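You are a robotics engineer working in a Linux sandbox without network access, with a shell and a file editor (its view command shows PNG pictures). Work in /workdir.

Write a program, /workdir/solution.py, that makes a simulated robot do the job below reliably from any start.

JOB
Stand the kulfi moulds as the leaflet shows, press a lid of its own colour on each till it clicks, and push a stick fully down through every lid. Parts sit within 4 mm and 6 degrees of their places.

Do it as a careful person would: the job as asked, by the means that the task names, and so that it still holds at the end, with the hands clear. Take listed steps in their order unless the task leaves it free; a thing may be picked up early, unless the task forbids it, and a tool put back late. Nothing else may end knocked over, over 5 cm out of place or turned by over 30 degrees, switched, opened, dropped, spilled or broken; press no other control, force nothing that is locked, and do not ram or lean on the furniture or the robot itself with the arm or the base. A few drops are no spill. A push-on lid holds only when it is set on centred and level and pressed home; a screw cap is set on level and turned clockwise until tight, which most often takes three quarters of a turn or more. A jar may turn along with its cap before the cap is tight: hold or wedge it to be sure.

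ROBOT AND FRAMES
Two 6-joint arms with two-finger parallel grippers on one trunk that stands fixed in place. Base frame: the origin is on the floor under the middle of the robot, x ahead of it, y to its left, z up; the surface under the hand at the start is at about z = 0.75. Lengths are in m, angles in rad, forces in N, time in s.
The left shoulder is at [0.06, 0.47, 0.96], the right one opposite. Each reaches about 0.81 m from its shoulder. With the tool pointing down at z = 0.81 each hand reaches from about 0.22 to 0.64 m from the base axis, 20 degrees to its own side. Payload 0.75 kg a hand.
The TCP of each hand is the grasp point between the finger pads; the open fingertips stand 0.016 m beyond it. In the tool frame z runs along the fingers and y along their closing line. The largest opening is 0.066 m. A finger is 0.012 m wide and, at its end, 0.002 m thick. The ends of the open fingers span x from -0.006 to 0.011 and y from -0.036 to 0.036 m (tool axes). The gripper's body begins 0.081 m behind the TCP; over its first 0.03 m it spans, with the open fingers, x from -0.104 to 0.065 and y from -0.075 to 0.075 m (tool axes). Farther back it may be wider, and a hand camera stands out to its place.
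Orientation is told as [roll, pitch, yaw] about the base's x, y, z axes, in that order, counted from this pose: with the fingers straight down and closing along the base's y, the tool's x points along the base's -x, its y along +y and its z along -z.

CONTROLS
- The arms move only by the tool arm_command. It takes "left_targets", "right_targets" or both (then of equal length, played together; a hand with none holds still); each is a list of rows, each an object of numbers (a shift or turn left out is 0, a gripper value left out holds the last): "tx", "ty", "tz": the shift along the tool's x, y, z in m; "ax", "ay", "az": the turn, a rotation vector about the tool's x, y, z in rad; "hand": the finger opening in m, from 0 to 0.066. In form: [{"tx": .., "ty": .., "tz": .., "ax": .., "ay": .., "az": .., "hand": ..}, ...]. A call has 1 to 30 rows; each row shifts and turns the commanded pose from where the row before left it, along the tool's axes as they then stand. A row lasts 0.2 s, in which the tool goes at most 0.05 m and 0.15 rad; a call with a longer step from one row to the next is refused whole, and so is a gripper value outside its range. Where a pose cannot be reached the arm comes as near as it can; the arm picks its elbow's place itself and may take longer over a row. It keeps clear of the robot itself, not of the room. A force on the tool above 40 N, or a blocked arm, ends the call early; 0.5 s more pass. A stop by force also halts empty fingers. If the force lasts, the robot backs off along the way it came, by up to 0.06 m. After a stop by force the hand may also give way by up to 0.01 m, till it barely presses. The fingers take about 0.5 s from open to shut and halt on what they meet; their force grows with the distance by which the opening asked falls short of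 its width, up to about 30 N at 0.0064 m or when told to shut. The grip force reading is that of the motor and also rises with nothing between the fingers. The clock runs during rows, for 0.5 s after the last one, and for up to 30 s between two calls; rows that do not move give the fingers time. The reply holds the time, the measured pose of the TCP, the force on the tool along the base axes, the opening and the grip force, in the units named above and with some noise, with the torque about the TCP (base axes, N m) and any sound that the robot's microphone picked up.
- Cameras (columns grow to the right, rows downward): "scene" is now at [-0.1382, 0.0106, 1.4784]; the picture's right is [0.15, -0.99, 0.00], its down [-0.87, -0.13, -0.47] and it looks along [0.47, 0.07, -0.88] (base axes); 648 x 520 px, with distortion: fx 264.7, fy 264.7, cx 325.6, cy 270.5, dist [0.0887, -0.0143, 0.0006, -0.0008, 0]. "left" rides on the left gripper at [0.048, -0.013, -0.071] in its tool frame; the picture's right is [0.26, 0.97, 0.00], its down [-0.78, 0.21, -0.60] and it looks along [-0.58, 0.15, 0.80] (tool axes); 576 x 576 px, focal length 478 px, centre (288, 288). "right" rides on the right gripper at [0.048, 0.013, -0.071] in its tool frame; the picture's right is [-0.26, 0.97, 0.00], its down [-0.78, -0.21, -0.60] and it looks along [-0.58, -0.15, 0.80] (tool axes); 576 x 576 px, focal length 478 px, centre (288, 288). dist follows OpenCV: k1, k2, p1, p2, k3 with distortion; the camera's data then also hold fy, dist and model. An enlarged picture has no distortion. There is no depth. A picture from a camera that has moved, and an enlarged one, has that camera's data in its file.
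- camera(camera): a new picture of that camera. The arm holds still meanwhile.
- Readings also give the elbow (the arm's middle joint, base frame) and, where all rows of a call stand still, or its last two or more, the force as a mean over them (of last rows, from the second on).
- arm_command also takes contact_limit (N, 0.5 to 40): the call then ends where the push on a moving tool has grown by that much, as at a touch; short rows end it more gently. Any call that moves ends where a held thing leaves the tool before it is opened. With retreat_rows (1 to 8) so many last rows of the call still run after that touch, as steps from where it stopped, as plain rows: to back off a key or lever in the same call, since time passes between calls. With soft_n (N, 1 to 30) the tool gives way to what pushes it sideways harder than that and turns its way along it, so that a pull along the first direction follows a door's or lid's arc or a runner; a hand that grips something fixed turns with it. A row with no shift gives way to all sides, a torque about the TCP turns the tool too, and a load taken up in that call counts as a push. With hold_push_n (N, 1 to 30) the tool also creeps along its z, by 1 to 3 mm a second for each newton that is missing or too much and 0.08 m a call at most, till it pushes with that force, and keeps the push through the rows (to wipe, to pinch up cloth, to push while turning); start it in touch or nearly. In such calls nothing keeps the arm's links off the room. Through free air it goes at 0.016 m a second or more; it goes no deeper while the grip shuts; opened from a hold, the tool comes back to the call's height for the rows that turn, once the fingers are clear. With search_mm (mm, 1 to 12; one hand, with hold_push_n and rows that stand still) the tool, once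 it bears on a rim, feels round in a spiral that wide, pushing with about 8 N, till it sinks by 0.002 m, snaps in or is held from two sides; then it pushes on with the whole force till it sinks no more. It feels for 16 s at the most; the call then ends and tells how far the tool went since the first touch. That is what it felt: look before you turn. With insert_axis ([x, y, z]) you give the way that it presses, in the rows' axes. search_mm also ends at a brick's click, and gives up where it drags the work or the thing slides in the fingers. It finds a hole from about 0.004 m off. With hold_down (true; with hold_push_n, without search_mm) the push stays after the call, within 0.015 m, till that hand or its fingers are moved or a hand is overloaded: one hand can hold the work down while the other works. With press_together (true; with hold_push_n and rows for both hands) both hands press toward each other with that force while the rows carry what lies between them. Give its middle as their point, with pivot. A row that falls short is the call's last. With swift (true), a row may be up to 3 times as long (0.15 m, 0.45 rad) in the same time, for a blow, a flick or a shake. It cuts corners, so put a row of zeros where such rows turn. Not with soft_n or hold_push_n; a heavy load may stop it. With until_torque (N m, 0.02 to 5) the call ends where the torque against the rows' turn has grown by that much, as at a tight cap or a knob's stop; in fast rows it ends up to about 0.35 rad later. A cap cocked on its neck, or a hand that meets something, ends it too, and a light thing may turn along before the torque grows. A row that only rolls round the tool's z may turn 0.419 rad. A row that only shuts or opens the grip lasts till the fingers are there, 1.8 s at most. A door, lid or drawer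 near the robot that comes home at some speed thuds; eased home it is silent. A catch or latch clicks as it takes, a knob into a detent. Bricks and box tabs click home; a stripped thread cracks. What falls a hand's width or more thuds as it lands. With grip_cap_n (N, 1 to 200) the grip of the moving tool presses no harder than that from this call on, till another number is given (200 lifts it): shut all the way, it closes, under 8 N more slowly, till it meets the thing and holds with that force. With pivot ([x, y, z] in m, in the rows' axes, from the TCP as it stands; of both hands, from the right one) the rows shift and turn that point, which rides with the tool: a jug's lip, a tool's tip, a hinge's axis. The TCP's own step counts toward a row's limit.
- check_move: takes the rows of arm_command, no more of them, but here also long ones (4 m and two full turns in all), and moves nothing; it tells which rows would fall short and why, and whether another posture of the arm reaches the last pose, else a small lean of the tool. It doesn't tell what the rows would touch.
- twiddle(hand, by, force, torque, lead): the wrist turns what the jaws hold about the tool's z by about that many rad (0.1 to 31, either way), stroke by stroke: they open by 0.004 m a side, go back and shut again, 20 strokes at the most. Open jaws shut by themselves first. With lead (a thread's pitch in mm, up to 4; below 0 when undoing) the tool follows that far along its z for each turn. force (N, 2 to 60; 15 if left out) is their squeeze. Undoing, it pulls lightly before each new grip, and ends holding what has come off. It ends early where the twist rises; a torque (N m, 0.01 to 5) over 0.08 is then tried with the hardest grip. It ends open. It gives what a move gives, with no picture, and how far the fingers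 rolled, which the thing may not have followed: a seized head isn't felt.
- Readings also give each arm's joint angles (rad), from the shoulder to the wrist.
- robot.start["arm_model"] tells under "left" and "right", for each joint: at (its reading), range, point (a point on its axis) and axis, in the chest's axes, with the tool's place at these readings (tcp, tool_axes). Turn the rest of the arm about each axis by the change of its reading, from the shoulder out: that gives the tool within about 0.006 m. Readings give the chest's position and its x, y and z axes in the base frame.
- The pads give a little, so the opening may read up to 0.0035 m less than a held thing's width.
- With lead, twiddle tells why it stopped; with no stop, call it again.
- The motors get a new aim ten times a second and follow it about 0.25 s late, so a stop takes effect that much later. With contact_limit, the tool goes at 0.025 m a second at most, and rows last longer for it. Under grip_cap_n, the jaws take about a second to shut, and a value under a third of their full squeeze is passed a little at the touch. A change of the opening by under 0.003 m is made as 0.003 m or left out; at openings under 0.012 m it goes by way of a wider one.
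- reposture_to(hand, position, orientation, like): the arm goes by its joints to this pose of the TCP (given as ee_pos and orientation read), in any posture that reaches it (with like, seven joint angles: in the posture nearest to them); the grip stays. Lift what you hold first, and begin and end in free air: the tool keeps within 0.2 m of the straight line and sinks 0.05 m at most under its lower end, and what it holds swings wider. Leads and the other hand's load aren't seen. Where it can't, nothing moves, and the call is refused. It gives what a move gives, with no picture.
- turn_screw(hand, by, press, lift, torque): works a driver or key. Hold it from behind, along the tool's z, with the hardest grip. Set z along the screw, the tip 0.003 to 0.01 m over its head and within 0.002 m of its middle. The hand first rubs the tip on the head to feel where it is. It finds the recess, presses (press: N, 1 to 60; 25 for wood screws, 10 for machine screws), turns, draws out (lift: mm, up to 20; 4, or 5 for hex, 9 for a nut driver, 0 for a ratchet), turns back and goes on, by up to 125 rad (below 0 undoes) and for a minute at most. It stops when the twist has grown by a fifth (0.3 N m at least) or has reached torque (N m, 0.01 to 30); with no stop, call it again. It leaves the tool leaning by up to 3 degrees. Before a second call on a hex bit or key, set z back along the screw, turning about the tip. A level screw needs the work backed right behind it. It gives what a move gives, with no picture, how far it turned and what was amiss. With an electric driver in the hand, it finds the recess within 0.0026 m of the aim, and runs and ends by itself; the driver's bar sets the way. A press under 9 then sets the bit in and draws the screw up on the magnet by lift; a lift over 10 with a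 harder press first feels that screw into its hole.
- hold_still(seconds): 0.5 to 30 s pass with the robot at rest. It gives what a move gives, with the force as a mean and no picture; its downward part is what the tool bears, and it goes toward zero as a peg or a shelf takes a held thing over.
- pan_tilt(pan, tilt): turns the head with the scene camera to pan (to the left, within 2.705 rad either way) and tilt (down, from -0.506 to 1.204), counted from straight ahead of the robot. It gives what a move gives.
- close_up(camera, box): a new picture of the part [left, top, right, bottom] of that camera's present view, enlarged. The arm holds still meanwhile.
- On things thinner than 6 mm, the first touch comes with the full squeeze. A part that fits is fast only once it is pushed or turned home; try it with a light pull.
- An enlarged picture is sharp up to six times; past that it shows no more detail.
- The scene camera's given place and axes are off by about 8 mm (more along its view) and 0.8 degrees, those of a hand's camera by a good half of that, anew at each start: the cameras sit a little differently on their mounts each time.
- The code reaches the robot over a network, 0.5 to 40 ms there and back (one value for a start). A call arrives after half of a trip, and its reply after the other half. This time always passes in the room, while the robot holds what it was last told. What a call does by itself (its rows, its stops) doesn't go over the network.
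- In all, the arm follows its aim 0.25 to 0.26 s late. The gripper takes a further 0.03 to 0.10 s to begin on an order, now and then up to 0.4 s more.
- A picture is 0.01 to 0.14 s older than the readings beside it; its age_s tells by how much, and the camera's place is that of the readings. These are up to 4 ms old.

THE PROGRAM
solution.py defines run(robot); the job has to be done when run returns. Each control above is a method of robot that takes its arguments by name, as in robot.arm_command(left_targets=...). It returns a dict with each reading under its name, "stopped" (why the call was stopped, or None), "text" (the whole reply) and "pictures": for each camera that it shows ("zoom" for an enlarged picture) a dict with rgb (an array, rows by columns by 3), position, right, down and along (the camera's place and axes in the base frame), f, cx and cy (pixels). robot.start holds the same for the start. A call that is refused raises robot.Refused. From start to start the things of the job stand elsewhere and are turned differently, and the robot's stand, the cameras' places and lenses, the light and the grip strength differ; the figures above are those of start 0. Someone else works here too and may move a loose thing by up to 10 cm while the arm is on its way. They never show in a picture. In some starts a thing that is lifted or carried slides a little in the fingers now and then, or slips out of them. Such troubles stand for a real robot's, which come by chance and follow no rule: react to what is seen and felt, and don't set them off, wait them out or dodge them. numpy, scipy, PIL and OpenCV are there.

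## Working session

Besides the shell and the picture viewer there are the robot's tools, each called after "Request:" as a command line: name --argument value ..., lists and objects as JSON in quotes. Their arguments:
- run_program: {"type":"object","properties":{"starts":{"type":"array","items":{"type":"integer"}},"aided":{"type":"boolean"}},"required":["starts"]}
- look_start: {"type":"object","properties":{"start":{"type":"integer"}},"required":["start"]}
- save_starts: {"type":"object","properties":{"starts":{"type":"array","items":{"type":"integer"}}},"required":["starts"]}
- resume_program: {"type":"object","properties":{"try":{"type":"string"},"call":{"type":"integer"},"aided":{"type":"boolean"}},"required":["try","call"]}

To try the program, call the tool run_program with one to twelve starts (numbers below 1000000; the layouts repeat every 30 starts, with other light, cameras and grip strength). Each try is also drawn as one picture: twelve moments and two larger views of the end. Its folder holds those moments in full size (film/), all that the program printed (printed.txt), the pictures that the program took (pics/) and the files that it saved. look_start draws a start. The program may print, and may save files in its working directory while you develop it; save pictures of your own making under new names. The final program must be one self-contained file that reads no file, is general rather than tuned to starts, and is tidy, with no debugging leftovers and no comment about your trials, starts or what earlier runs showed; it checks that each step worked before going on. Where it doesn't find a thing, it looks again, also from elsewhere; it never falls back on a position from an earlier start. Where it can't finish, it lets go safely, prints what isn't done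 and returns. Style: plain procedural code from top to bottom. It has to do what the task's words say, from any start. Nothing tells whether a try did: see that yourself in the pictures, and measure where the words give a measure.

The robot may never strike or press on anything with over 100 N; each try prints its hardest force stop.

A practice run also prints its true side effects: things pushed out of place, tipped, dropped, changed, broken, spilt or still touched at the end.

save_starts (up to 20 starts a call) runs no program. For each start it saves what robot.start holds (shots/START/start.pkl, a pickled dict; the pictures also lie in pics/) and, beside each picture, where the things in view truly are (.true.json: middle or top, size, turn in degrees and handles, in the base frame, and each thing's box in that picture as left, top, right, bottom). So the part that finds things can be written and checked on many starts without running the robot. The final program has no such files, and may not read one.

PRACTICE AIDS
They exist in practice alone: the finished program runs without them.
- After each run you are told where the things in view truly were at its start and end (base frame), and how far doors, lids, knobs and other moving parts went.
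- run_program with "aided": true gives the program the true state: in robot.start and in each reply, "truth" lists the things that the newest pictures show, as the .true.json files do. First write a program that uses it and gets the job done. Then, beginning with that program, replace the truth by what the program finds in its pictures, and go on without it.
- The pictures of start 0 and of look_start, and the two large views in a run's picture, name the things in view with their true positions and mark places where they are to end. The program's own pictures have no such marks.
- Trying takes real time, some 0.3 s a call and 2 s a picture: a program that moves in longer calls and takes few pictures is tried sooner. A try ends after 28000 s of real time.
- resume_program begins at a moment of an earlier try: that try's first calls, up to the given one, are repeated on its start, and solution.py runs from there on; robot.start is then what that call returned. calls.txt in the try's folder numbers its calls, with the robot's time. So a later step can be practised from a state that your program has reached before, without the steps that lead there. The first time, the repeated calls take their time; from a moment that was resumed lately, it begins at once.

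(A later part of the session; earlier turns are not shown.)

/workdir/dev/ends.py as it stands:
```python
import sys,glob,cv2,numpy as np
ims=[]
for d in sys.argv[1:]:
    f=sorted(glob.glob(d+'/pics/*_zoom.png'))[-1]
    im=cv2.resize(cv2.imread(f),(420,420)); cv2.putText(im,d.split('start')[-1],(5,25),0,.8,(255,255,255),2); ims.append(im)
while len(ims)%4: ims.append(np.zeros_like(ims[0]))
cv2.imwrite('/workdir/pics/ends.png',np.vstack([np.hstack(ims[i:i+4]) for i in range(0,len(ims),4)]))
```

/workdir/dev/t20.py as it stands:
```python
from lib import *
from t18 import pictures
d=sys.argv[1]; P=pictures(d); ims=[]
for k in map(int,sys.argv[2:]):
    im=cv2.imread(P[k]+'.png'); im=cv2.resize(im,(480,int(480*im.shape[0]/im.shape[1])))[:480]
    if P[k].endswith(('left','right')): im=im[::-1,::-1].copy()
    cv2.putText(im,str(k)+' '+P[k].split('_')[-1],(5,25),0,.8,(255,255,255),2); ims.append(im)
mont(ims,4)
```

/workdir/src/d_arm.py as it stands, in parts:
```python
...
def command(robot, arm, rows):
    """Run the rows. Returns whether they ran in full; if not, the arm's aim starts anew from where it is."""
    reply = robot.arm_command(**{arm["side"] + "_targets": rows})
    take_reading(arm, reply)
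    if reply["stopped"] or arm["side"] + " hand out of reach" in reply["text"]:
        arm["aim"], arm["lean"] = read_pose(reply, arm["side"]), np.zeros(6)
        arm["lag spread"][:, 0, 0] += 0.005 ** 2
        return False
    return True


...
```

View /workdir/pics/r164.png

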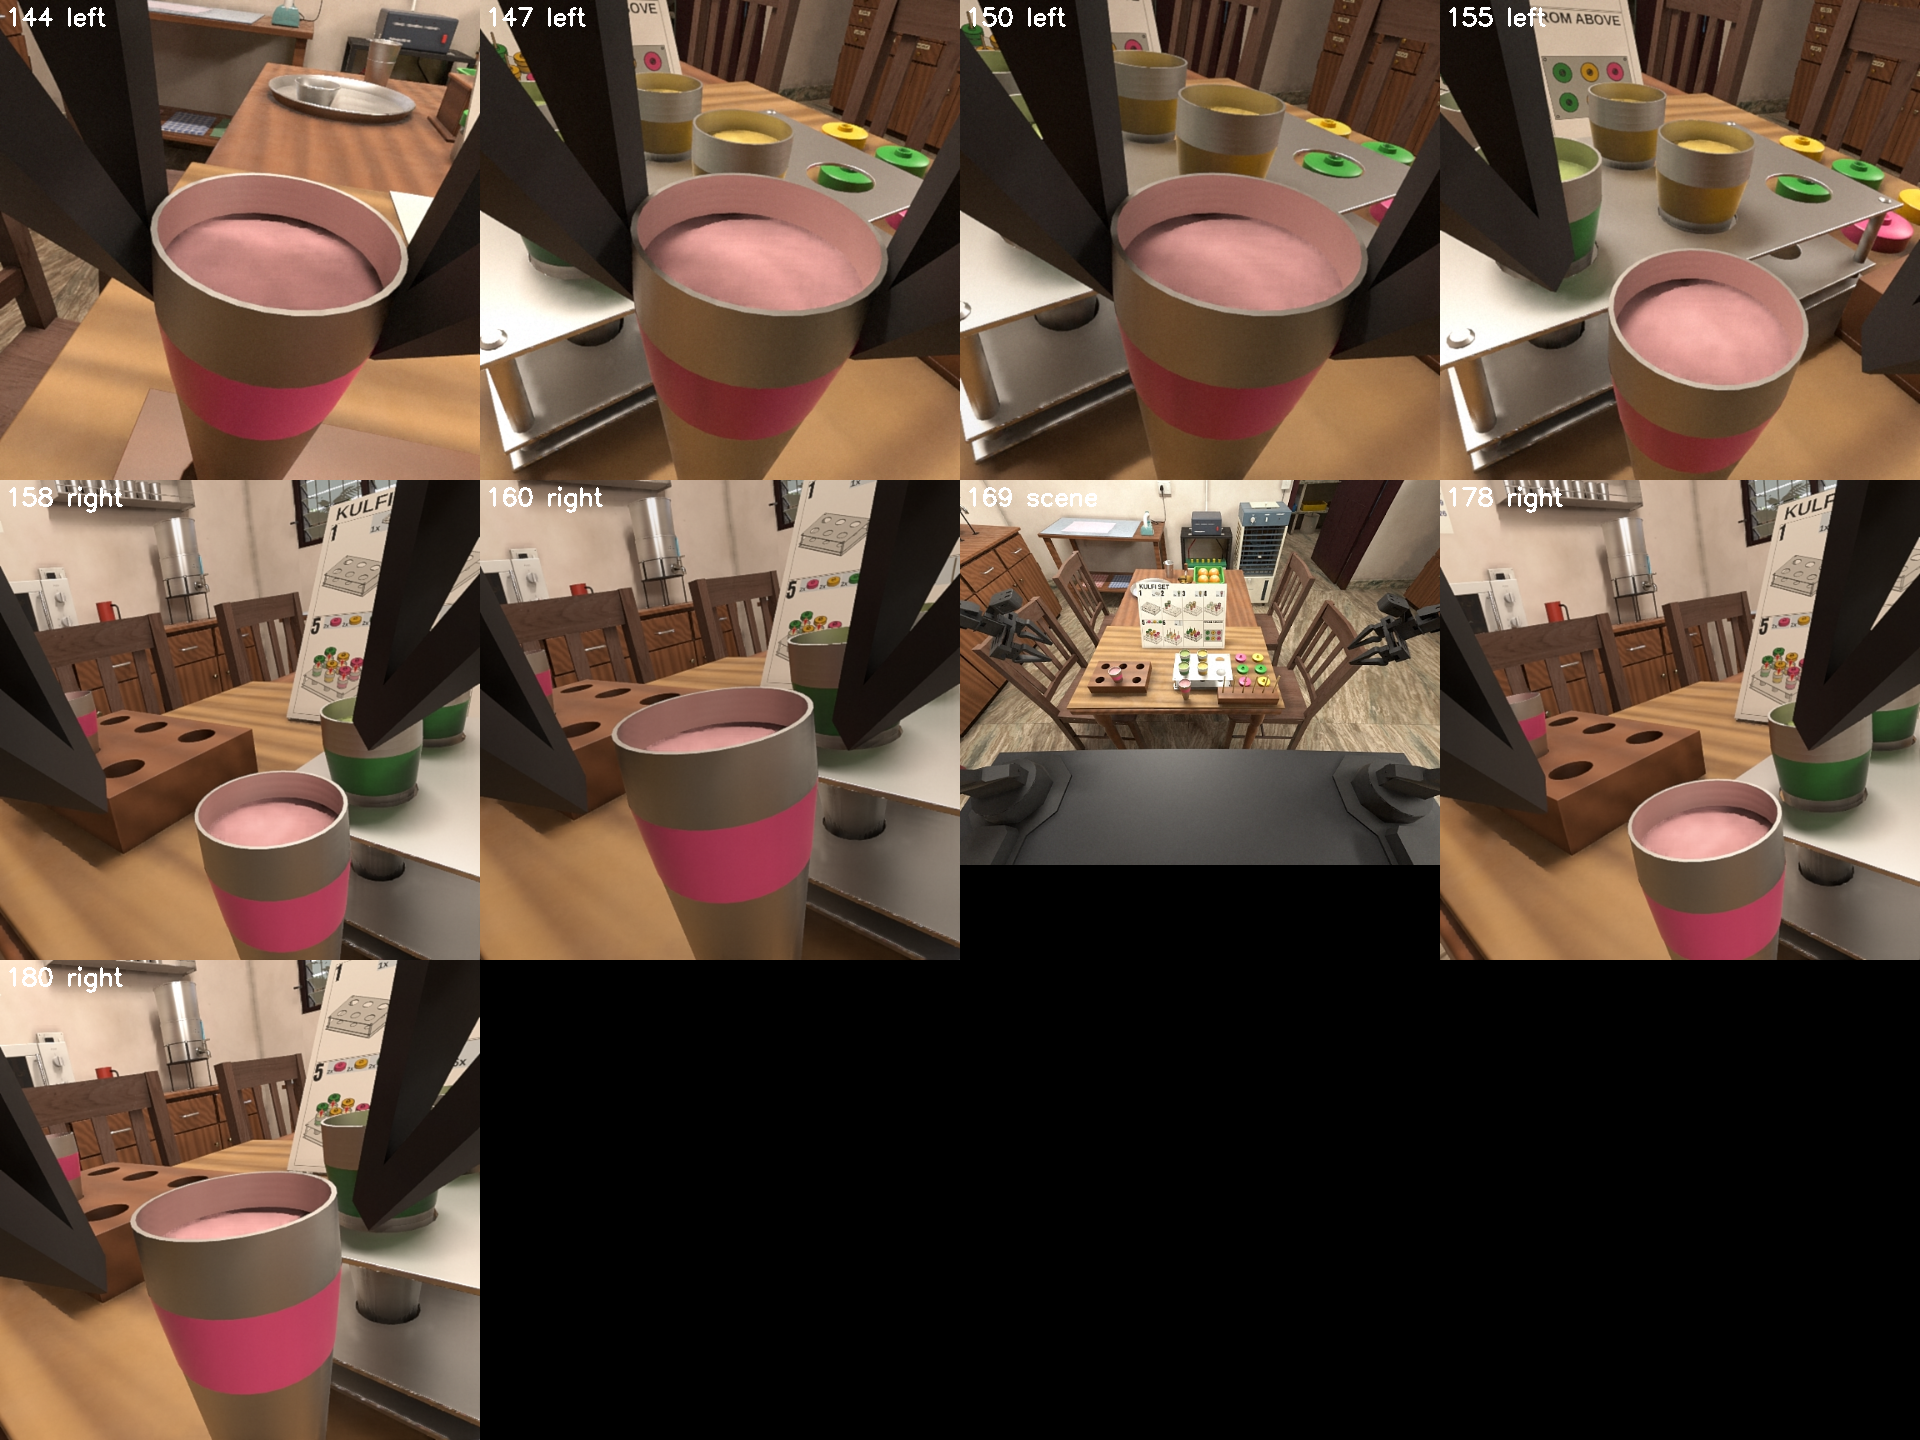

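View /workdir/pics/r168.png

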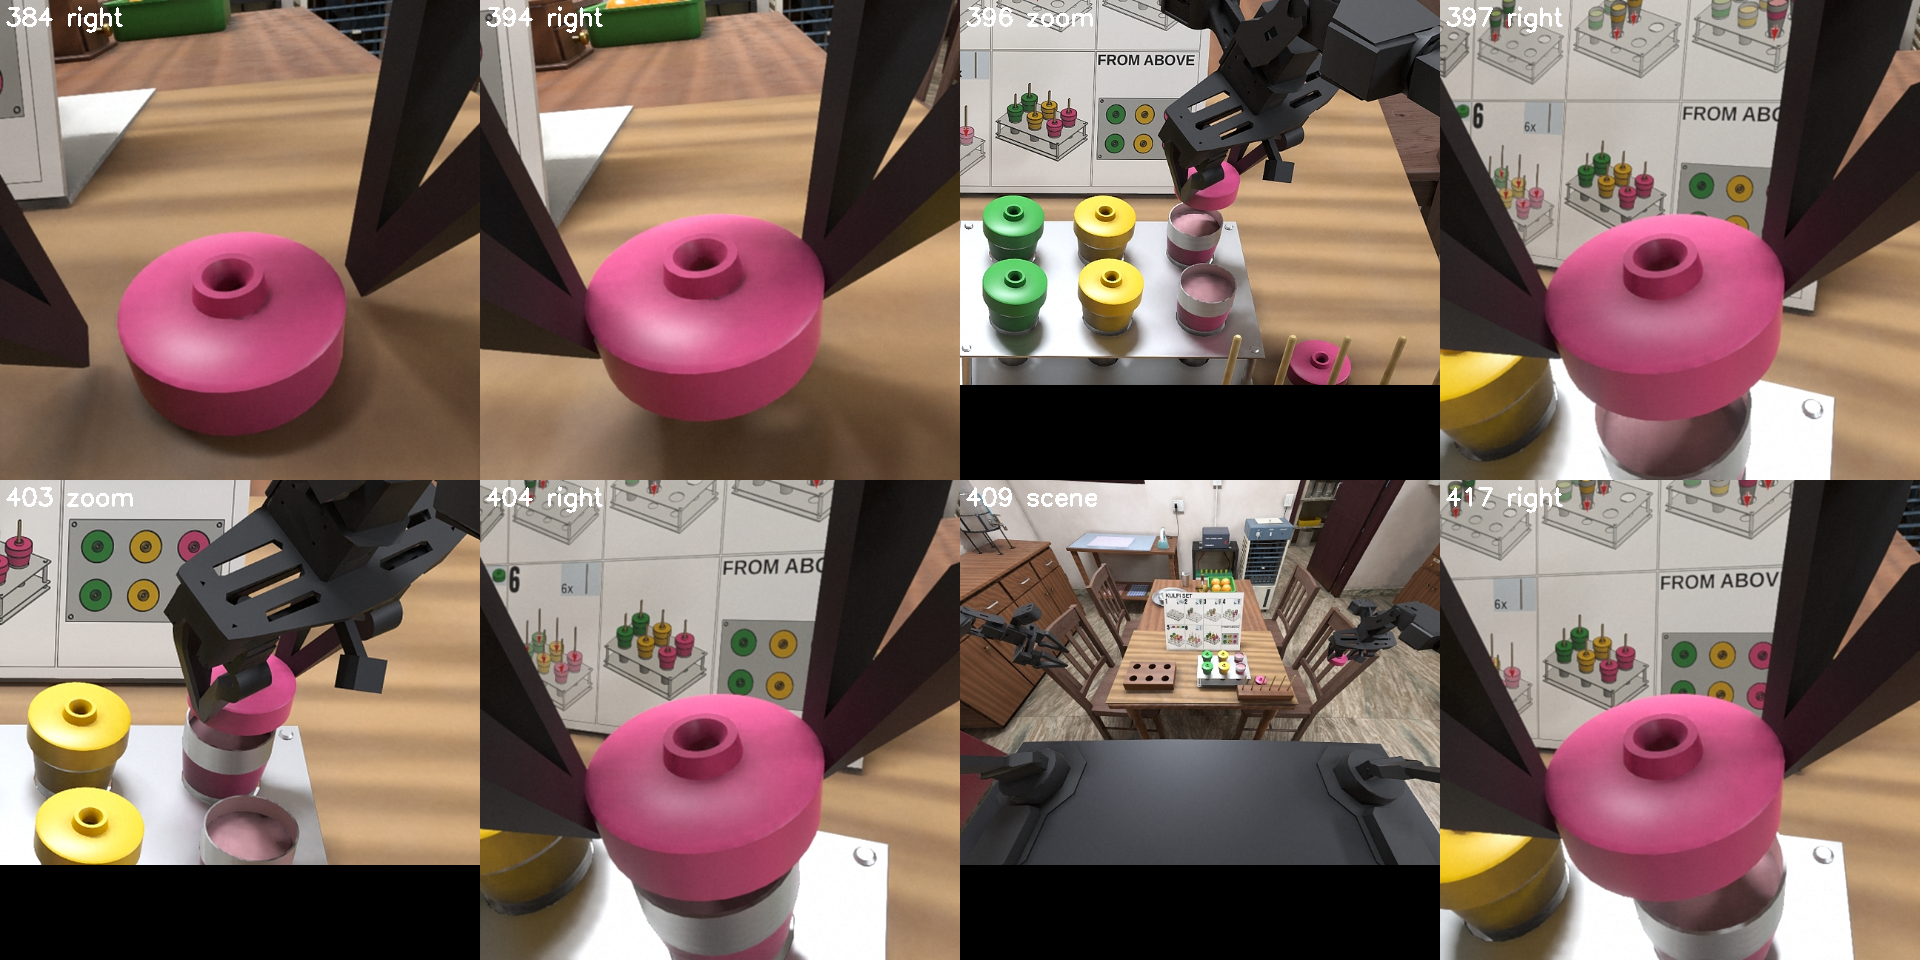

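Request:
run_program --starts '[171,172,173,174,175,176,177]'

```text
start 171: the program ran to its end; ended at 801 s after 629 calls; force stops 0; side effects: none; picture: runs/037_start171/film.png
truly, at the start (base frame, m): green kulfi mould middle [0.475, 0.3, 0.809], turned -90.0 degrees; bamboo stick middle [0.33, -0.135, 0.832], turned -90.0 degrees; green kulfi mould middle [0.395, 0.225, 0.809], turned -90.0 degrees; bamboo stick middle [0.33, -0.175, 0.832], turned -90.0 degrees; yellow kulfi mould middle [0.395, 0.375, 0.809], turned -90.0 degrees; bamboo stick middle [0.33, -0.215, 0.832], turned -90.0 degrees; yellow kulfi mould middle [0.475, 0.225, 0.809], turned -90.0 degrees; bamboo stick middle [0.33, -0.255, 0.832], turned -90.0 degrees; pink kulfi mould middle [0.475, 0.375, 0.809], turned -90.0 degrees; bamboo stick middle [0.33, -0.295, 0.832], turned -90.0 degrees; pink kulfi mould middle [0.395, 0.3, 0.809], turned -90.0 degrees; bamboo stick middle [0.33, -0.335, 0.832], turned -90.0 degrees; green kulfi lid middle [0.495, -0.24, 0.769], turned 0.0 degrees; green kulfi lid middle [0.495, -0.322, 0.769], turned 0.0 degrees; yellow kulfi lid middle [0.573, -0.322, 0.769], turned 0.0 degrees; yellow kulfi lid middle [0.417, -0.322, 0.769], turned -90.0 degrees
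truly, at the end (base frame, m): green kulfi mould middle [0.423, 0.025, 0.812], turned -87.0 degrees; bamboo stick middle [0.5, 0.025, 0.849], turned -69.0 degrees; green kulfi mould middle [0.5, 0.026, 0.812], turned -67.0 degrees; bamboo stick middle [0.422, -0.132, 0.849], turned -97.0 degrees; yellow kulfi mould middle [0.422, -0.054, 0.812], turned -91.0 degrees; bamboo stick middle [0.5, -0.13, 0.849], turned -123.0 degrees; yellow kulfi mould middle [0.5, -0.054, 0.812], turned -78.0 degrees; bamboo stick middle [0.423, -0.055, 0.849], turned -108.0 degrees; pink kulfi mould middle [0.501, -0.13, 0.812], turned -117.0 degrees; bamboo stick middle [0.499, -0.055, 0.849], turned -118.0 degrees; pink kulfi mould middle [0.423, -0.132, 0.812], turned -92.0 degrees; bamboo stick middle [0.423, 0.026, 0.849], turned -109.0 degrees; green kulfi lid middle [0.423, 0.025, 0.86], turned 11.0 degrees; green kulfi lid middle [0.5, 0.026, 0.86], turned 89.0 degrees; yellow kulfi lid middle [0.5, -0.054, 0.86], turned 12.0 degrees; yellow kulfi lid middle [0.423, -0.054, 0.861], turned -72.0 degrees
All six moulds stand in the rack with their lids and sticks.

start 172: the program ran to its end; ended at 1058 s after 754 calls; force stops 0; side effects: none; picture: runs/037_start172/film.png
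truly, at the start (base frame, m): green kulfi mould middle [0.625, 0.3, 0.809], turned -90.0 degrees; bamboo stick middle [0.48, -0.135, 0.832], turned -90.0 degrees; green kulfi mould middle [0.545, 0.225, 0.809], turned -90.0 degrees; bamboo stick middle [0.48, -0.175, 0.832], turned -90.0 degrees; yellow kulfi mould middle [0.545, 0.375, 0.809], turned -90.0 degrees; bamboo stick middle [0.48, -0.215, 0.832], turned -90.0 degrees; yellow kulfi mould middle [0.625, 0.225, 0.809], turned -90.0 degrees; bamboo stick middle [0.48, -0.255, 0.832], turned -90.0 degrees; pink kulfi mould middle [0.625, 0.375, 0.809], turned -90.0 degrees; bamboo stick middle [0.48, -0.295, 0.832], turned -90.0 degrees; pink kulfi mould middle [0.545, 0.3, 0.809], turned -90.0 degrees; bamboo stick middle [0.48, -0.335, 0.832], turned -90.0 degrees; green kulfi lid middle [0.645, -0.24, 0.769], turned 0.0 degrees; green kulfi lid middle [0.645, -0.322, 0.769], turned 0.0 degrees; yellow kulfi lid middle [0.723, -0.322, 0.769], turned 0.0 degrees; yellow kulfi lid middle [0.567, -0.322, 0.769], turned -90.0 degrees
truly, at the end (base frame, m): green kulfi mould middle [0.572, 0.024, 0.812], turned -39.0 degrees; bamboo stick middle [0.652, 0.025, 0.849], turned -64.0 degrees; green kulfi mould middle [0.652, 0.025, 0.812], turned -167.0 degrees; bamboo stick middle [0.572, 0.025, 0.849], turned -24.0 degrees; yellow kulfi mould middle [0.574, -0.054, 0.812], turned -102.0 degrees; bamboo stick middle [0.651, -0.053, 0.849], turned -40.0 degrees; yellow kulfi mould middle [0.651, -0.053, 0.812], turned -99.0 degrees; bamboo stick middle [0.575, -0.054, 0.849], turned -27.0 degrees; pink kulfi mould middle [0.574, -0.132, 0.812], turned -136.0 degrees; bamboo stick middle [0.651, -0.131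, 0.849], turned -38.0 degrees; pink kulfi mould middle [0.652, -0.131, 0.812], turned -120.0 degrees; bamboo stick middle [0.574, -0.133, 0.849], turned -58.0 degrees; green kulfi lid middle [0.572, 0.024, 0.861], turned -25.0 degrees; green kulfi lid middle [0.652, 0.025, 0.86], turned -34.0 degrees; yellow kulfi lid middle [0.651, -0.053, 0.86], turned -8.0 degrees; yellow kulfi lid middle [0.574, -0.054, 0.86], turned -172.0 degrees
All six moulds stand in the rack with their lids and sticks.

start 173: the program ran to its end; ended at 873 s after 640 calls; force stops 0; side effects: none; picture: runs/037_start173/film.png
truly, at the start (base frame, m): green kulfi mould middle [0.525, 0.25, 0.809], turned -90.0 degrees; bamboo stick middle [0.38, -0.185, 0.832], turned -90.0 degrees; green kulfi mould middle [0.445, 0.175, 0.809], turned -90.0 degrees; bamboo stick middle [0.38, -0.225, 0.832], turned -90.0 degrees; yellow kulfi mould middle [0.445, 0.325, 0.809], turned -90.0 degrees; bamboo stick middle [0.38, -0.265, 0.832], turned -90.0 degrees; yellow kulfi mould middle [0.525, 0.175, 0.809], turned -90.0 degrees; bamboo stick middle [0.38, -0.305, 0.832], turned -90.0 degrees; pink kulfi mould middle [0.525, 0.325, 0.809], turned -90.0 degrees; bamboo stick middle [0.38, -0.345, 0.832], turned -90.0 degrees; pink kulfi mould middle [0.445, 0.25, 0.809], turned -90.0 degrees; bamboo stick middle [0.38, -0.385, 0.832], turned -90.0 degrees; green kulfi lid middle [0.545, -0.29, 0.769], turned 0.0 degrees; green kulfi lid middle [0.545, -0.372, 0.769], turned 0.0 degrees; yellow kulfi lid middle [0.623, -0.372, 0.769], turned 0.0 degrees; yellow kulfi lid middle [0.467, -0.372, 0.769], turned -90.0 degrees
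truly, at the end (base frame, m): green kulfi mould middle [0.472, -0.026, 0.812], turned -40.0 degrees; bamboo stick middle [0.475, -0.18, 0.849], turned -89.0 degrees; green kulfi mould middle [0.55, -0.024, 0.812], turned -173.0 degrees; bamboo stick middle [0.552, -0.182, 0.849], turned -127.0 degrees; yellow kulfi mould middle [0.474, -0.102, 0.812], turned -94.0 degrees; bamboo stick middle [0.473, -0.101, 0.849], turned -115.0 degrees; yellow kulfi mould middle [0.552, -0.103, 0.812], turned -89.0 degrees; bamboo stick middle [0.551, -0.102, 0.849], turned -124.0 degrees; pink kulfi mould middle [0.551, -0.182, 0.812], turned -117.0 degrees; bamboo stick middle [0.471, -0.025, 0.849], turned -110.0 degrees; pink kulfi mould middle [0.474, -0.18, 0.812], turned -105.0 degrees; bamboo stick middle [0.55, -0.023, 0.849], turned -113.0 degrees; green kulfi lid middle [0.472, -0.026, 0.86], turned -4.0 degrees; green kulfi lid middle [0.55, -0.024, 0.86], turned 0.0 degrees; yellow kulfi lid middle [0.552, -0.103, 0.86], turned -4.0 degrees; yellow kulfi lid middle [0.474, -0.102, 0.86], turned -48.0 degrees
All six moulds stand in the rack with their lids and sticks.

start 174: the program ran to its end; ended at 952 s after 711 calls; force stops 0; side effects: none; picture: runs/037_start174/film.png
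truly, at the start (base frame, m): green kulfi mould middle [0.525, 0.25, 0.809], turned -90.0 degrees; bamboo stick middle [0.38, -0.185, 0.832], turned -90.0 degrees; green kulfi mould middle [0.445, 0.175, 0.809], turned -90.0 degrees; bamboo stick middle [0.38, -0.225, 0.832], turned -90.0 degrees; yellow kulfi mould middle [0.445, 0.325, 0.809], turned -90.0 degrees; bamboo stick middle [0.38, -0.265, 0.832], turned -90.0 degrees; yellow kulfi mould middle [0.525, 0.175, 0.809], turned -90.0 degrees; bamboo stick middle [0.38, -0.305, 0.832], turned -90.0 degrees; pink kulfi mould middle [0.525, 0.325, 0.809], turned -90.0 degrees; bamboo stick middle [0.38, -0.345, 0.832], turned -90.0 degrees; pink kulfi mould middle [0.445, 0.25, 0.809], turned -90.0 degrees; bamboo stick middle [0.38, -0.385, 0.832], turned -90.0 degrees; green kulfi lid middle [0.545, -0.29, 0.769], turned 0.0 degrees; green kulfi lid middle [0.545, -0.372, 0.769], turned 0.0 degrees; yellow kulfi lid middle [0.623, -0.372, 0.769], turned 0.0 degrees; yellow kulfi lid middle [0.467, -0.372, 0.769], turned -90.0 degrees
truly, at the end (base frame, m): green kulfi mould middle [0.473, -0.025, 0.812], turned -40.0 degrees; bamboo stick middle [0.474, -0.18, 0.849], turned -81.0 degrees; green kulfi mould middle [0.552, -0.025, 0.812], turned -179.0 degrees; bamboo stick middle [0.551, -0.18, 0.849], turned -127.0 degrees; yellow kulfi mould middle [0.474, -0.102, 0.812], turned -130.0 degrees; bamboo stick middle [0.473, -0.101, 0.849], turned -116.0 degrees; yellow kulfi mould middle [0.55, -0.104, 0.812], turned -90.0 degrees; bamboo stick middle [0.551, -0.104, 0.849], turned -125.0 degrees; pink kulfi mould middle [0.552, -0.181, 0.812], turned -117.0 degrees; bamboo stick middle [0.473,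 -0.026, 0.849], turned -110.0 degrees; pink kulfi mould middle [0.474, -0.18, 0.812], turned -100.0 degrees; bamboo stick middle [0.551, -0.024, 0.849], turned -120.0 degrees; green kulfi lid middle [0.473, -0.025, 0.86], turned 10.0 degrees; green kulfi lid middle [0.552, -0.025, 0.86], turned -2.0 degrees; yellow kulfi lid middle [0.55, -0.104, 0.86], turned -6.0 degrees; yellow kulfi lid middle [0.474, -0.102, 0.861], turned -77.0 degrees
All six moulds stand in the rack with their lids and sticks.

start 175: the program ran to its end; ended at 952 s after 721 calls; force stops 0; side effects: none; picture: runs/037_start175/film.png
truly, at the start (base frame, m): green kulfi mould middle [0.525, 0.2, 0.809], turned -90.0 degrees; bamboo stick middle [0.38, -0.235, 0.832], turned -90.0 degrees; green kulfi mould middle [0.445, 0.125, 0.809], turned -90.0 degrees; bamboo stick middle [0.38, -0.275, 0.832], turned -90.0 degrees; yellow kulfi mould middle [0.445, 0.275, 0.809], turned -90.0 degrees; bamboo stick middle [0.38, -0.315, 0.832], turned -90.0 degrees; yellow kulfi mould middle [0.525, 0.125, 0.809], turned -90.0 degrees; bamboo stick middle [0.38, -0.355, 0.832], turned -90.0 degrees; pink kulfi mould middle [0.525, 0.275, 0.809], turned -90.0 degrees; bamboo stick middle [0.38, -0.395, 0.832], turned -90.0 degrees; pink kulfi mould middle [0.445, 0.2, 0.809], turned -90.0 degrees; bamboo stick middle [0.38, -0.435, 0.832], turned -90.0 degrees; green kulfi lid middle [0.545, -0.34, 0.769], turned 0.0 degrees; green kulfi lid middle [0.545, -0.422, 0.769], turned 0.0 degrees; yellow kulfi lid middle [0.623, -0.422, 0.769], turned 0.0 degrees; yellow kulfi lid middle [0.467, -0.422, 0.769], turned -90.0 degrees
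truly, at the end (base frame, m): green kulfi mould middle [0.474, -0.074, 0.812], turned -142.0 degrees; bamboo stick middle [0.474, -0.232, 0.849], turned -53.0 degrees; green kulfi mould middle [0.552, -0.074, 0.812], turned -137.0 degrees; bamboo stick middle [0.551, -0.231, 0.849], turned -133.0 degrees; yellow kulfi mould middle [0.473, -0.152, 0.812], turned -122.0 degrees; bamboo stick middle [0.472, -0.153, 0.849], turned -118.0 degrees; yellow kulfi mould middle [0.55, -0.152, 0.812], turned -125.0 degrees; bamboo stick middle [0.551, -0.152, 0.849], turned -137.0 degrees; pink kulfi mould middle [0.552, -0.231, 0.812], turned -139.0 degrees; bamboo stick middle [0.475, -0.074, 0.849], turned -114.0 degrees; pink kulfi mould middle [0.474, -0.231, 0.812], turned -109.0 degrees; bamboo stick middle [0.552, -0.075, 0.849], turned -108.0 degrees; green kulfi lid middle [0.474, -0.074, 0.86], turned -2.0 degrees; green kulfi lid middle [0.552, -0.074, 0.86], turned 1.0 degrees; yellow kulfi lid middle [0.55, -0.152, 0.86], turned -2.0 degrees; yellow kulfi lid middle [0.473, -0.152, 0.86], turned -56.0 degrees
All six moulds stand in the rack with their lids and sticks.

start 176: the program ran to its end; ended at 879 s after 643 calls; force stops 0; side effects: none; picture: runs/037_start176/film.png
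truly, at the start (base frame, m): green kulfi mould middle [0.475, 0.2, 0.809], turned -90.0 degrees; bamboo stick middle [0.33, -0.235, 0.832], turned -90.0 degrees; green kulfi mould middle [0.395, 0.125, 0.809], turned -90.0 degrees; bamboo stick middle [0.33, -0.275, 0.832], turned -90.0 degrees; yellow kulfi mould middle [0.395, 0.275, 0.809], turned -90.0 degrees; bamboo stick middle [0.33, -0.315, 0.832], turned -90.0 degrees; yellow kulfi mould middle [0.475, 0.125, 0.809], turned -90.0 degrees; bamboo stick middle [0.33, -0.355, 0.832], turned -90.0 degrees; pink kulfi mould middle [0.475, 0.275, 0.809], turned -90.0 degrees; bamboo stick middle [0.33, -0.395, 0.832], turned -90.0 degrees; pink kulfi mould middle [0.395, 0.2, 0.809], turned -90.0 degrees; bamboo stick middle [0.33, -0.435, 0.832], turned -90.0 degrees; green kulfi lid middle [0.495, -0.34, 0.769], turned 0.0 degrees; green kulfi lid middle [0.495, -0.422, 0.769], turned 0.0 degrees; yellow kulfi lid middle [0.573, -0.422, 0.769], turned 0.0 degrees; yellow kulfi lid middle [0.417, -0.422, 0.769], turned -90.0 degrees
truly, at the end (base frame, m): green kulfi mould middle [0.423, -0.074, 0.812], turned -38.0 degrees; bamboo stick middle [0.425, -0.23, 0.849], turned -92.0 degrees; green kulfi mould middle [0.502, -0.074, 0.812], turned -123.0 degrees; bamboo stick middle [0.502, -0.232, 0.849], turned -129.0 degrees; yellow kulfi mould middle [0.424, -0.154, 0.812], turned -110.0 degrees; bamboo stick middle [0.424, -0.153, 0.849], turned -97.0 degrees; yellow kulfi mould middle [0.502, -0.152, 0.812], turned -65.0 degrees; bamboo stick middle [0.503, -0.152, 0.849], turned -123.0 degrees; pink kulfi mould middle [0.502, -0.232, 0.812], turned -142.0 degrees; bamboo stick middle [0.422, -0.074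, 0.849], turned -110.0 degrees; pink kulfi mould middle [0.424, -0.23, 0.812], turned -123.0 degrees; bamboo stick middle [0.502, -0.074, 0.849], turned -114.0 degrees; green kulfi lid middle [0.423, -0.074, 0.86], turned 4.0 degrees; green kulfi lid middle [0.502, -0.074, 0.86], turned 4.0 degrees; yellow kulfi lid middle [0.502, -0.152, 0.86], turned 0.0 degrees; yellow kulfi lid middle [0.424, -0.154, 0.86], turned -50.0 degrees
All six moulds stand in the rack with their lids and sticks.

start 177: the program ran to its end; ended at 954 s after 691 calls; force stops 0; side effects: none; picture: runs/037_start177/film.png
truly, at the start (base frame, m): green kulfi mould middle [0.575, 0.3, 0.809], turned -90.0 degrees; bamboo stick middle [0.43, -0.135, 0.832], turned -90.0 degrees; green kulfi mould middle [0.495, 0.225, 0.809], turned -90.0 degrees; bamboo stick middle [0.43, -0.175, 0.832], turned -90.0 degrees; yellow kulfi mould middle [0.495, 0.375, 0.809], turned -90.0 degrees; bamboo stick middle [0.43, -0.215, 0.832], turned -90.0 degrees; yellow kulfi mould middle [0.575, 0.225, 0.809], turned -90.0 degrees; bamboo stick middle [0.43, -0.255, 0.832], turned -90.0 degrees; pink kulfi mould middle [0.575, 0.375, 0.809], turned -90.0 degrees; bamboo stick middle [0.43, -0.295, 0.832], turned -90.0 degrees; pink kulfi mould middle [0.495, 0.3, 0.809], turned -90.0 degrees; bamboo stick middle [0.43, -0.335, 0.832], turned -90.0 degrees; green kulfi lid middle [0.595, -0.24, 0.769], turned 0.0 degrees; green kulfi lid middle [0.595, -0.322, 0.769], turned 0.0 degrees; yellow kulfi lid middle [0.673, -0.322, 0.769], turned 0.0 degrees; yellow kulfi lid middle [0.517, -0.322, 0.769], turned -90.0 degrees
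truly, at the end (base frame, m): green kulfi mould middle [0.522, 0.026, 0.812], turned -24.0 degrees; bamboo stick middle [0.601, 0.025, 0.849], turned -86.0 degrees; green kulfi mould middle [0.6, 0.026, 0.812], turned -162.0 degrees; bamboo stick middle [0.523, -0.131, 0.849], turned -67.0 degrees; yellow kulfi mould middle [0.524, -0.054, 0.812], turned -95.0 degrees; bamboo stick middle [0.602, -0.132, 0.849], turned -130.0 degrees; yellow kulfi mould middle [0.601, -0.052, 0.812], turned -119.0 degrees; bamboo stick middle [0.524, -0.053, 0.849], turned -116.0 degrees; pink kulfi mould middle [0.601, -0.131, 0.812], turned -148.0 degrees; bamboo stick middle [0.602, -0.051, 0.849], turned -123.0 degrees; pink kulfi mould middle [0.523, -0.131, 0.812], turned -136.0 degrees; bamboo stick middle [0.521, 0.026, 0.849], turned -109.0 degrees; green kulfi lid middle [0.522, 0.026, 0.86], turned -36.0 degrees; green kulfi lid middle [0.6, 0.026, 0.86], turned -27.0 degrees; yellow kulfi lid middle [0.601, -0.052, 0.86], turned -6.0 degrees; yellow kulfi lid middle [0.524, -0.054, 0.86], turned 174.0 degrees
All six moulds stand in the rack with their lids and sticks.
```

```bash
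cd /workdir && grep -c pan_tilt runs/037_start*/calls.txt; grep -n pan_tilt runs/037_start*/calls.txt; python3 dev/ends.py runs/037_start*
```

```text
runs/037_start171/calls.txt:1
runs/037_start172/calls.txt:1
runs/037_start173/calls.txt:2
runs/037_start174/calls.txt:2
runs/037_start175/calls.txt:2
runs/037_start176/calls.txt:1
runs/037_start177/calls.txt:1
runs/037_start171/calls.txt:4:4 15.0 s pan_tilt
runs/037_start172/calls.txt:3:3 11.7 s pan_tilt
runs/037_start173/calls.txt:3:3 14.2 s pan_tilt
runs/037_start173/calls.txt:75:75 128.3 s pan_tilt
runs/037_start174/calls.txt:3:3 14.0 s pan_tilt
runs/037_start174/calls.txt:72:72 125.0 s pan_tilt
runs/037_start175/calls.txt:3:3 14.3 s pan_tilt
runs/037_start175/calls.txt:213:213 341.7 s pan_tilt
runs/037_start176/calls.txt:4:4 15.1 s pan_tilt
runs/037_start177/calls.txt:3:3 14.3 s pan_tilt
```

View /workdir/pics/ends.png

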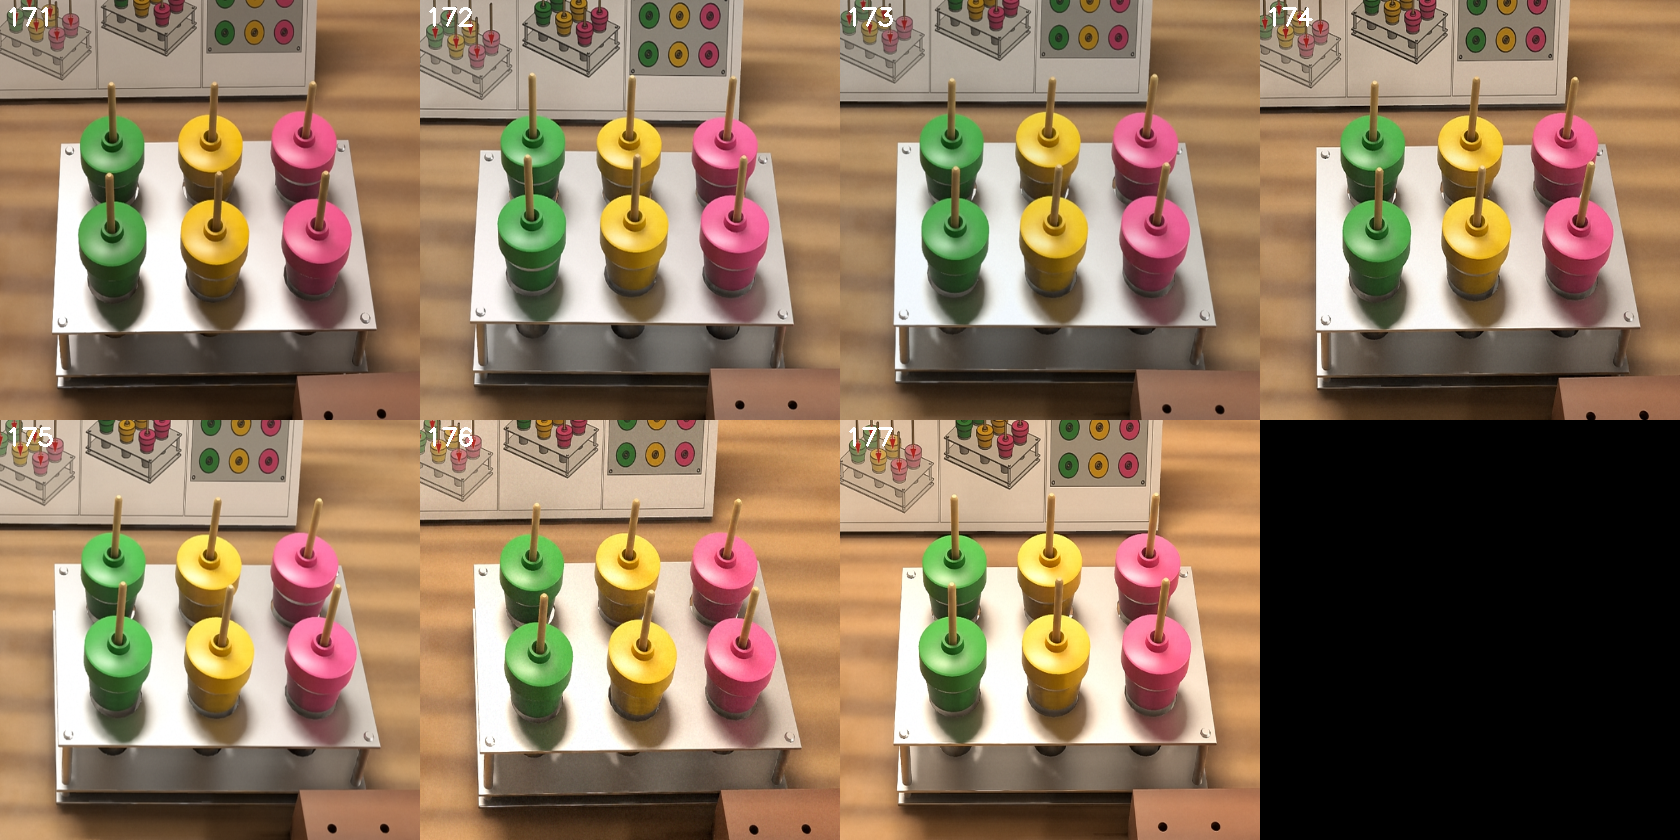

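```bash
cd /workdir && for p in "173 75" "174 72" "175 213"; do set -- $p; echo == $1; sed -n "$(($2-22)),$(($2+14))p" runs/037_start$1/calls.txt | tr '\n' ';' | sed 's/arm_command/A/g'; echo; done
```

```text
== 173
53 92.8 s close_up;54 92.8 s camera;55 94.9 s A;56 96.8 s A;57 98.4 s A;58 99.4 s A;59 100.3 s A;60 101.8 s A;61 101.9 s camera;62 109.8 s A;63 109.8 s camera;64 112.3 s A;65 112.3 s camera;66 113.4 s A;67 114.2 s A;68 115.3 s A;69 117.2 s A;70 117.2 s camera;71 119.3 s A;72 120.4 s A;73 126.2 s A;74 127.3 s A;75 128.3 s pan_tilt;76 128.3 s camera;77 128.4 s close_up;78 128.4 s close_up;79 128.6 s close_up;80 128.7 s close_up;81 128.9 s close_up;82 129.5 s close_up;83 130.1 s close_up;84 139.8 s A;85 139.8 s camera;86 142.2 s A;87 142.2 s camera;88 143.3 s A;89 145.0 s A;
== 174
50 88.7 s close_up;51 88.8 s camera;52 90.4 s A;53 90.4 s close_up;54 90.4 s camera;55 92.5 s A;56 94.4 s A;57 95.9 s A;58 97.3 s A;59 98.4 s A;60 99.9 s A;61 99.9 s camera;62 107.7 s A;63 107.7 s camera;64 110.2 s A;65 110.2 s camera;66 111.3 s A;67 112.9 s A;68 115.0 s A;69 116.5 s A;70 122.1 s A;71 124.0 s A;72 125.0 s pan_tilt;73 125.0 s camera;74 125.1 s close_up;75 125.1 s close_up;76 125.2 s close_up;77 125.4 s close_up;78 125.6 s close_up;79 126.1 s close_up;80 135.9 s A;81 135.9 s camera;82 138.2 s A;83 138.2 s camera;84 139.3 s A;85 140.9 s A;86 142.9 s A;
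== 175
191 301.1 s close_up;192 301.1 s camera;193 303.2 s A;194 305.2 s A;195 306.7 s A;196 307.7 s A;197 308.8 s A;198 310.3 s A;199 310.4 s camera;200 318.2 s A;201 323.3 s A;202 323.4 s camera;203 325.7 s A;204 325.7 s camera;205 326.9 s A;206 327.6 s A;207 328.3 s A;208 329.4 s A;209 331.8 s A;210 332.9 s A;211 338.7 s A;212 340.7 s A;213 341.7 s pan_tilt;214 341.8 s camera;215 341.8 s close_up;216 341.8 s close_up;217 342.0 s close_up;218 342.1 s close_up;219 342.3 s close_up;220 342.9 s close_up;221 343.7 s close_up;222 351.3 s A;223 351.3 s camera;224 353.7 s A;225 353.7 s camera;226 354.9 s A;227 356.5 s A;
```

```bash
cd /workdir/dev && python3 t20.py ../runs/037_start173 63 65 70 76 77 85 87 && cp ../pics/m1.png ../pics/r173.png; python3 t20.py ../runs/037_start174 63 65 73 74 81 83 && cp ../pics/m1.png ../pics/r174.png; python3 t20.py ../runs/037_start175 199 202 204 214 215 223 225 && cp ../pics/m1.png ../pics/r175.png; cd ..; grep -n "def take_mould" -A75 solution.py
```

```text
(no output)
```

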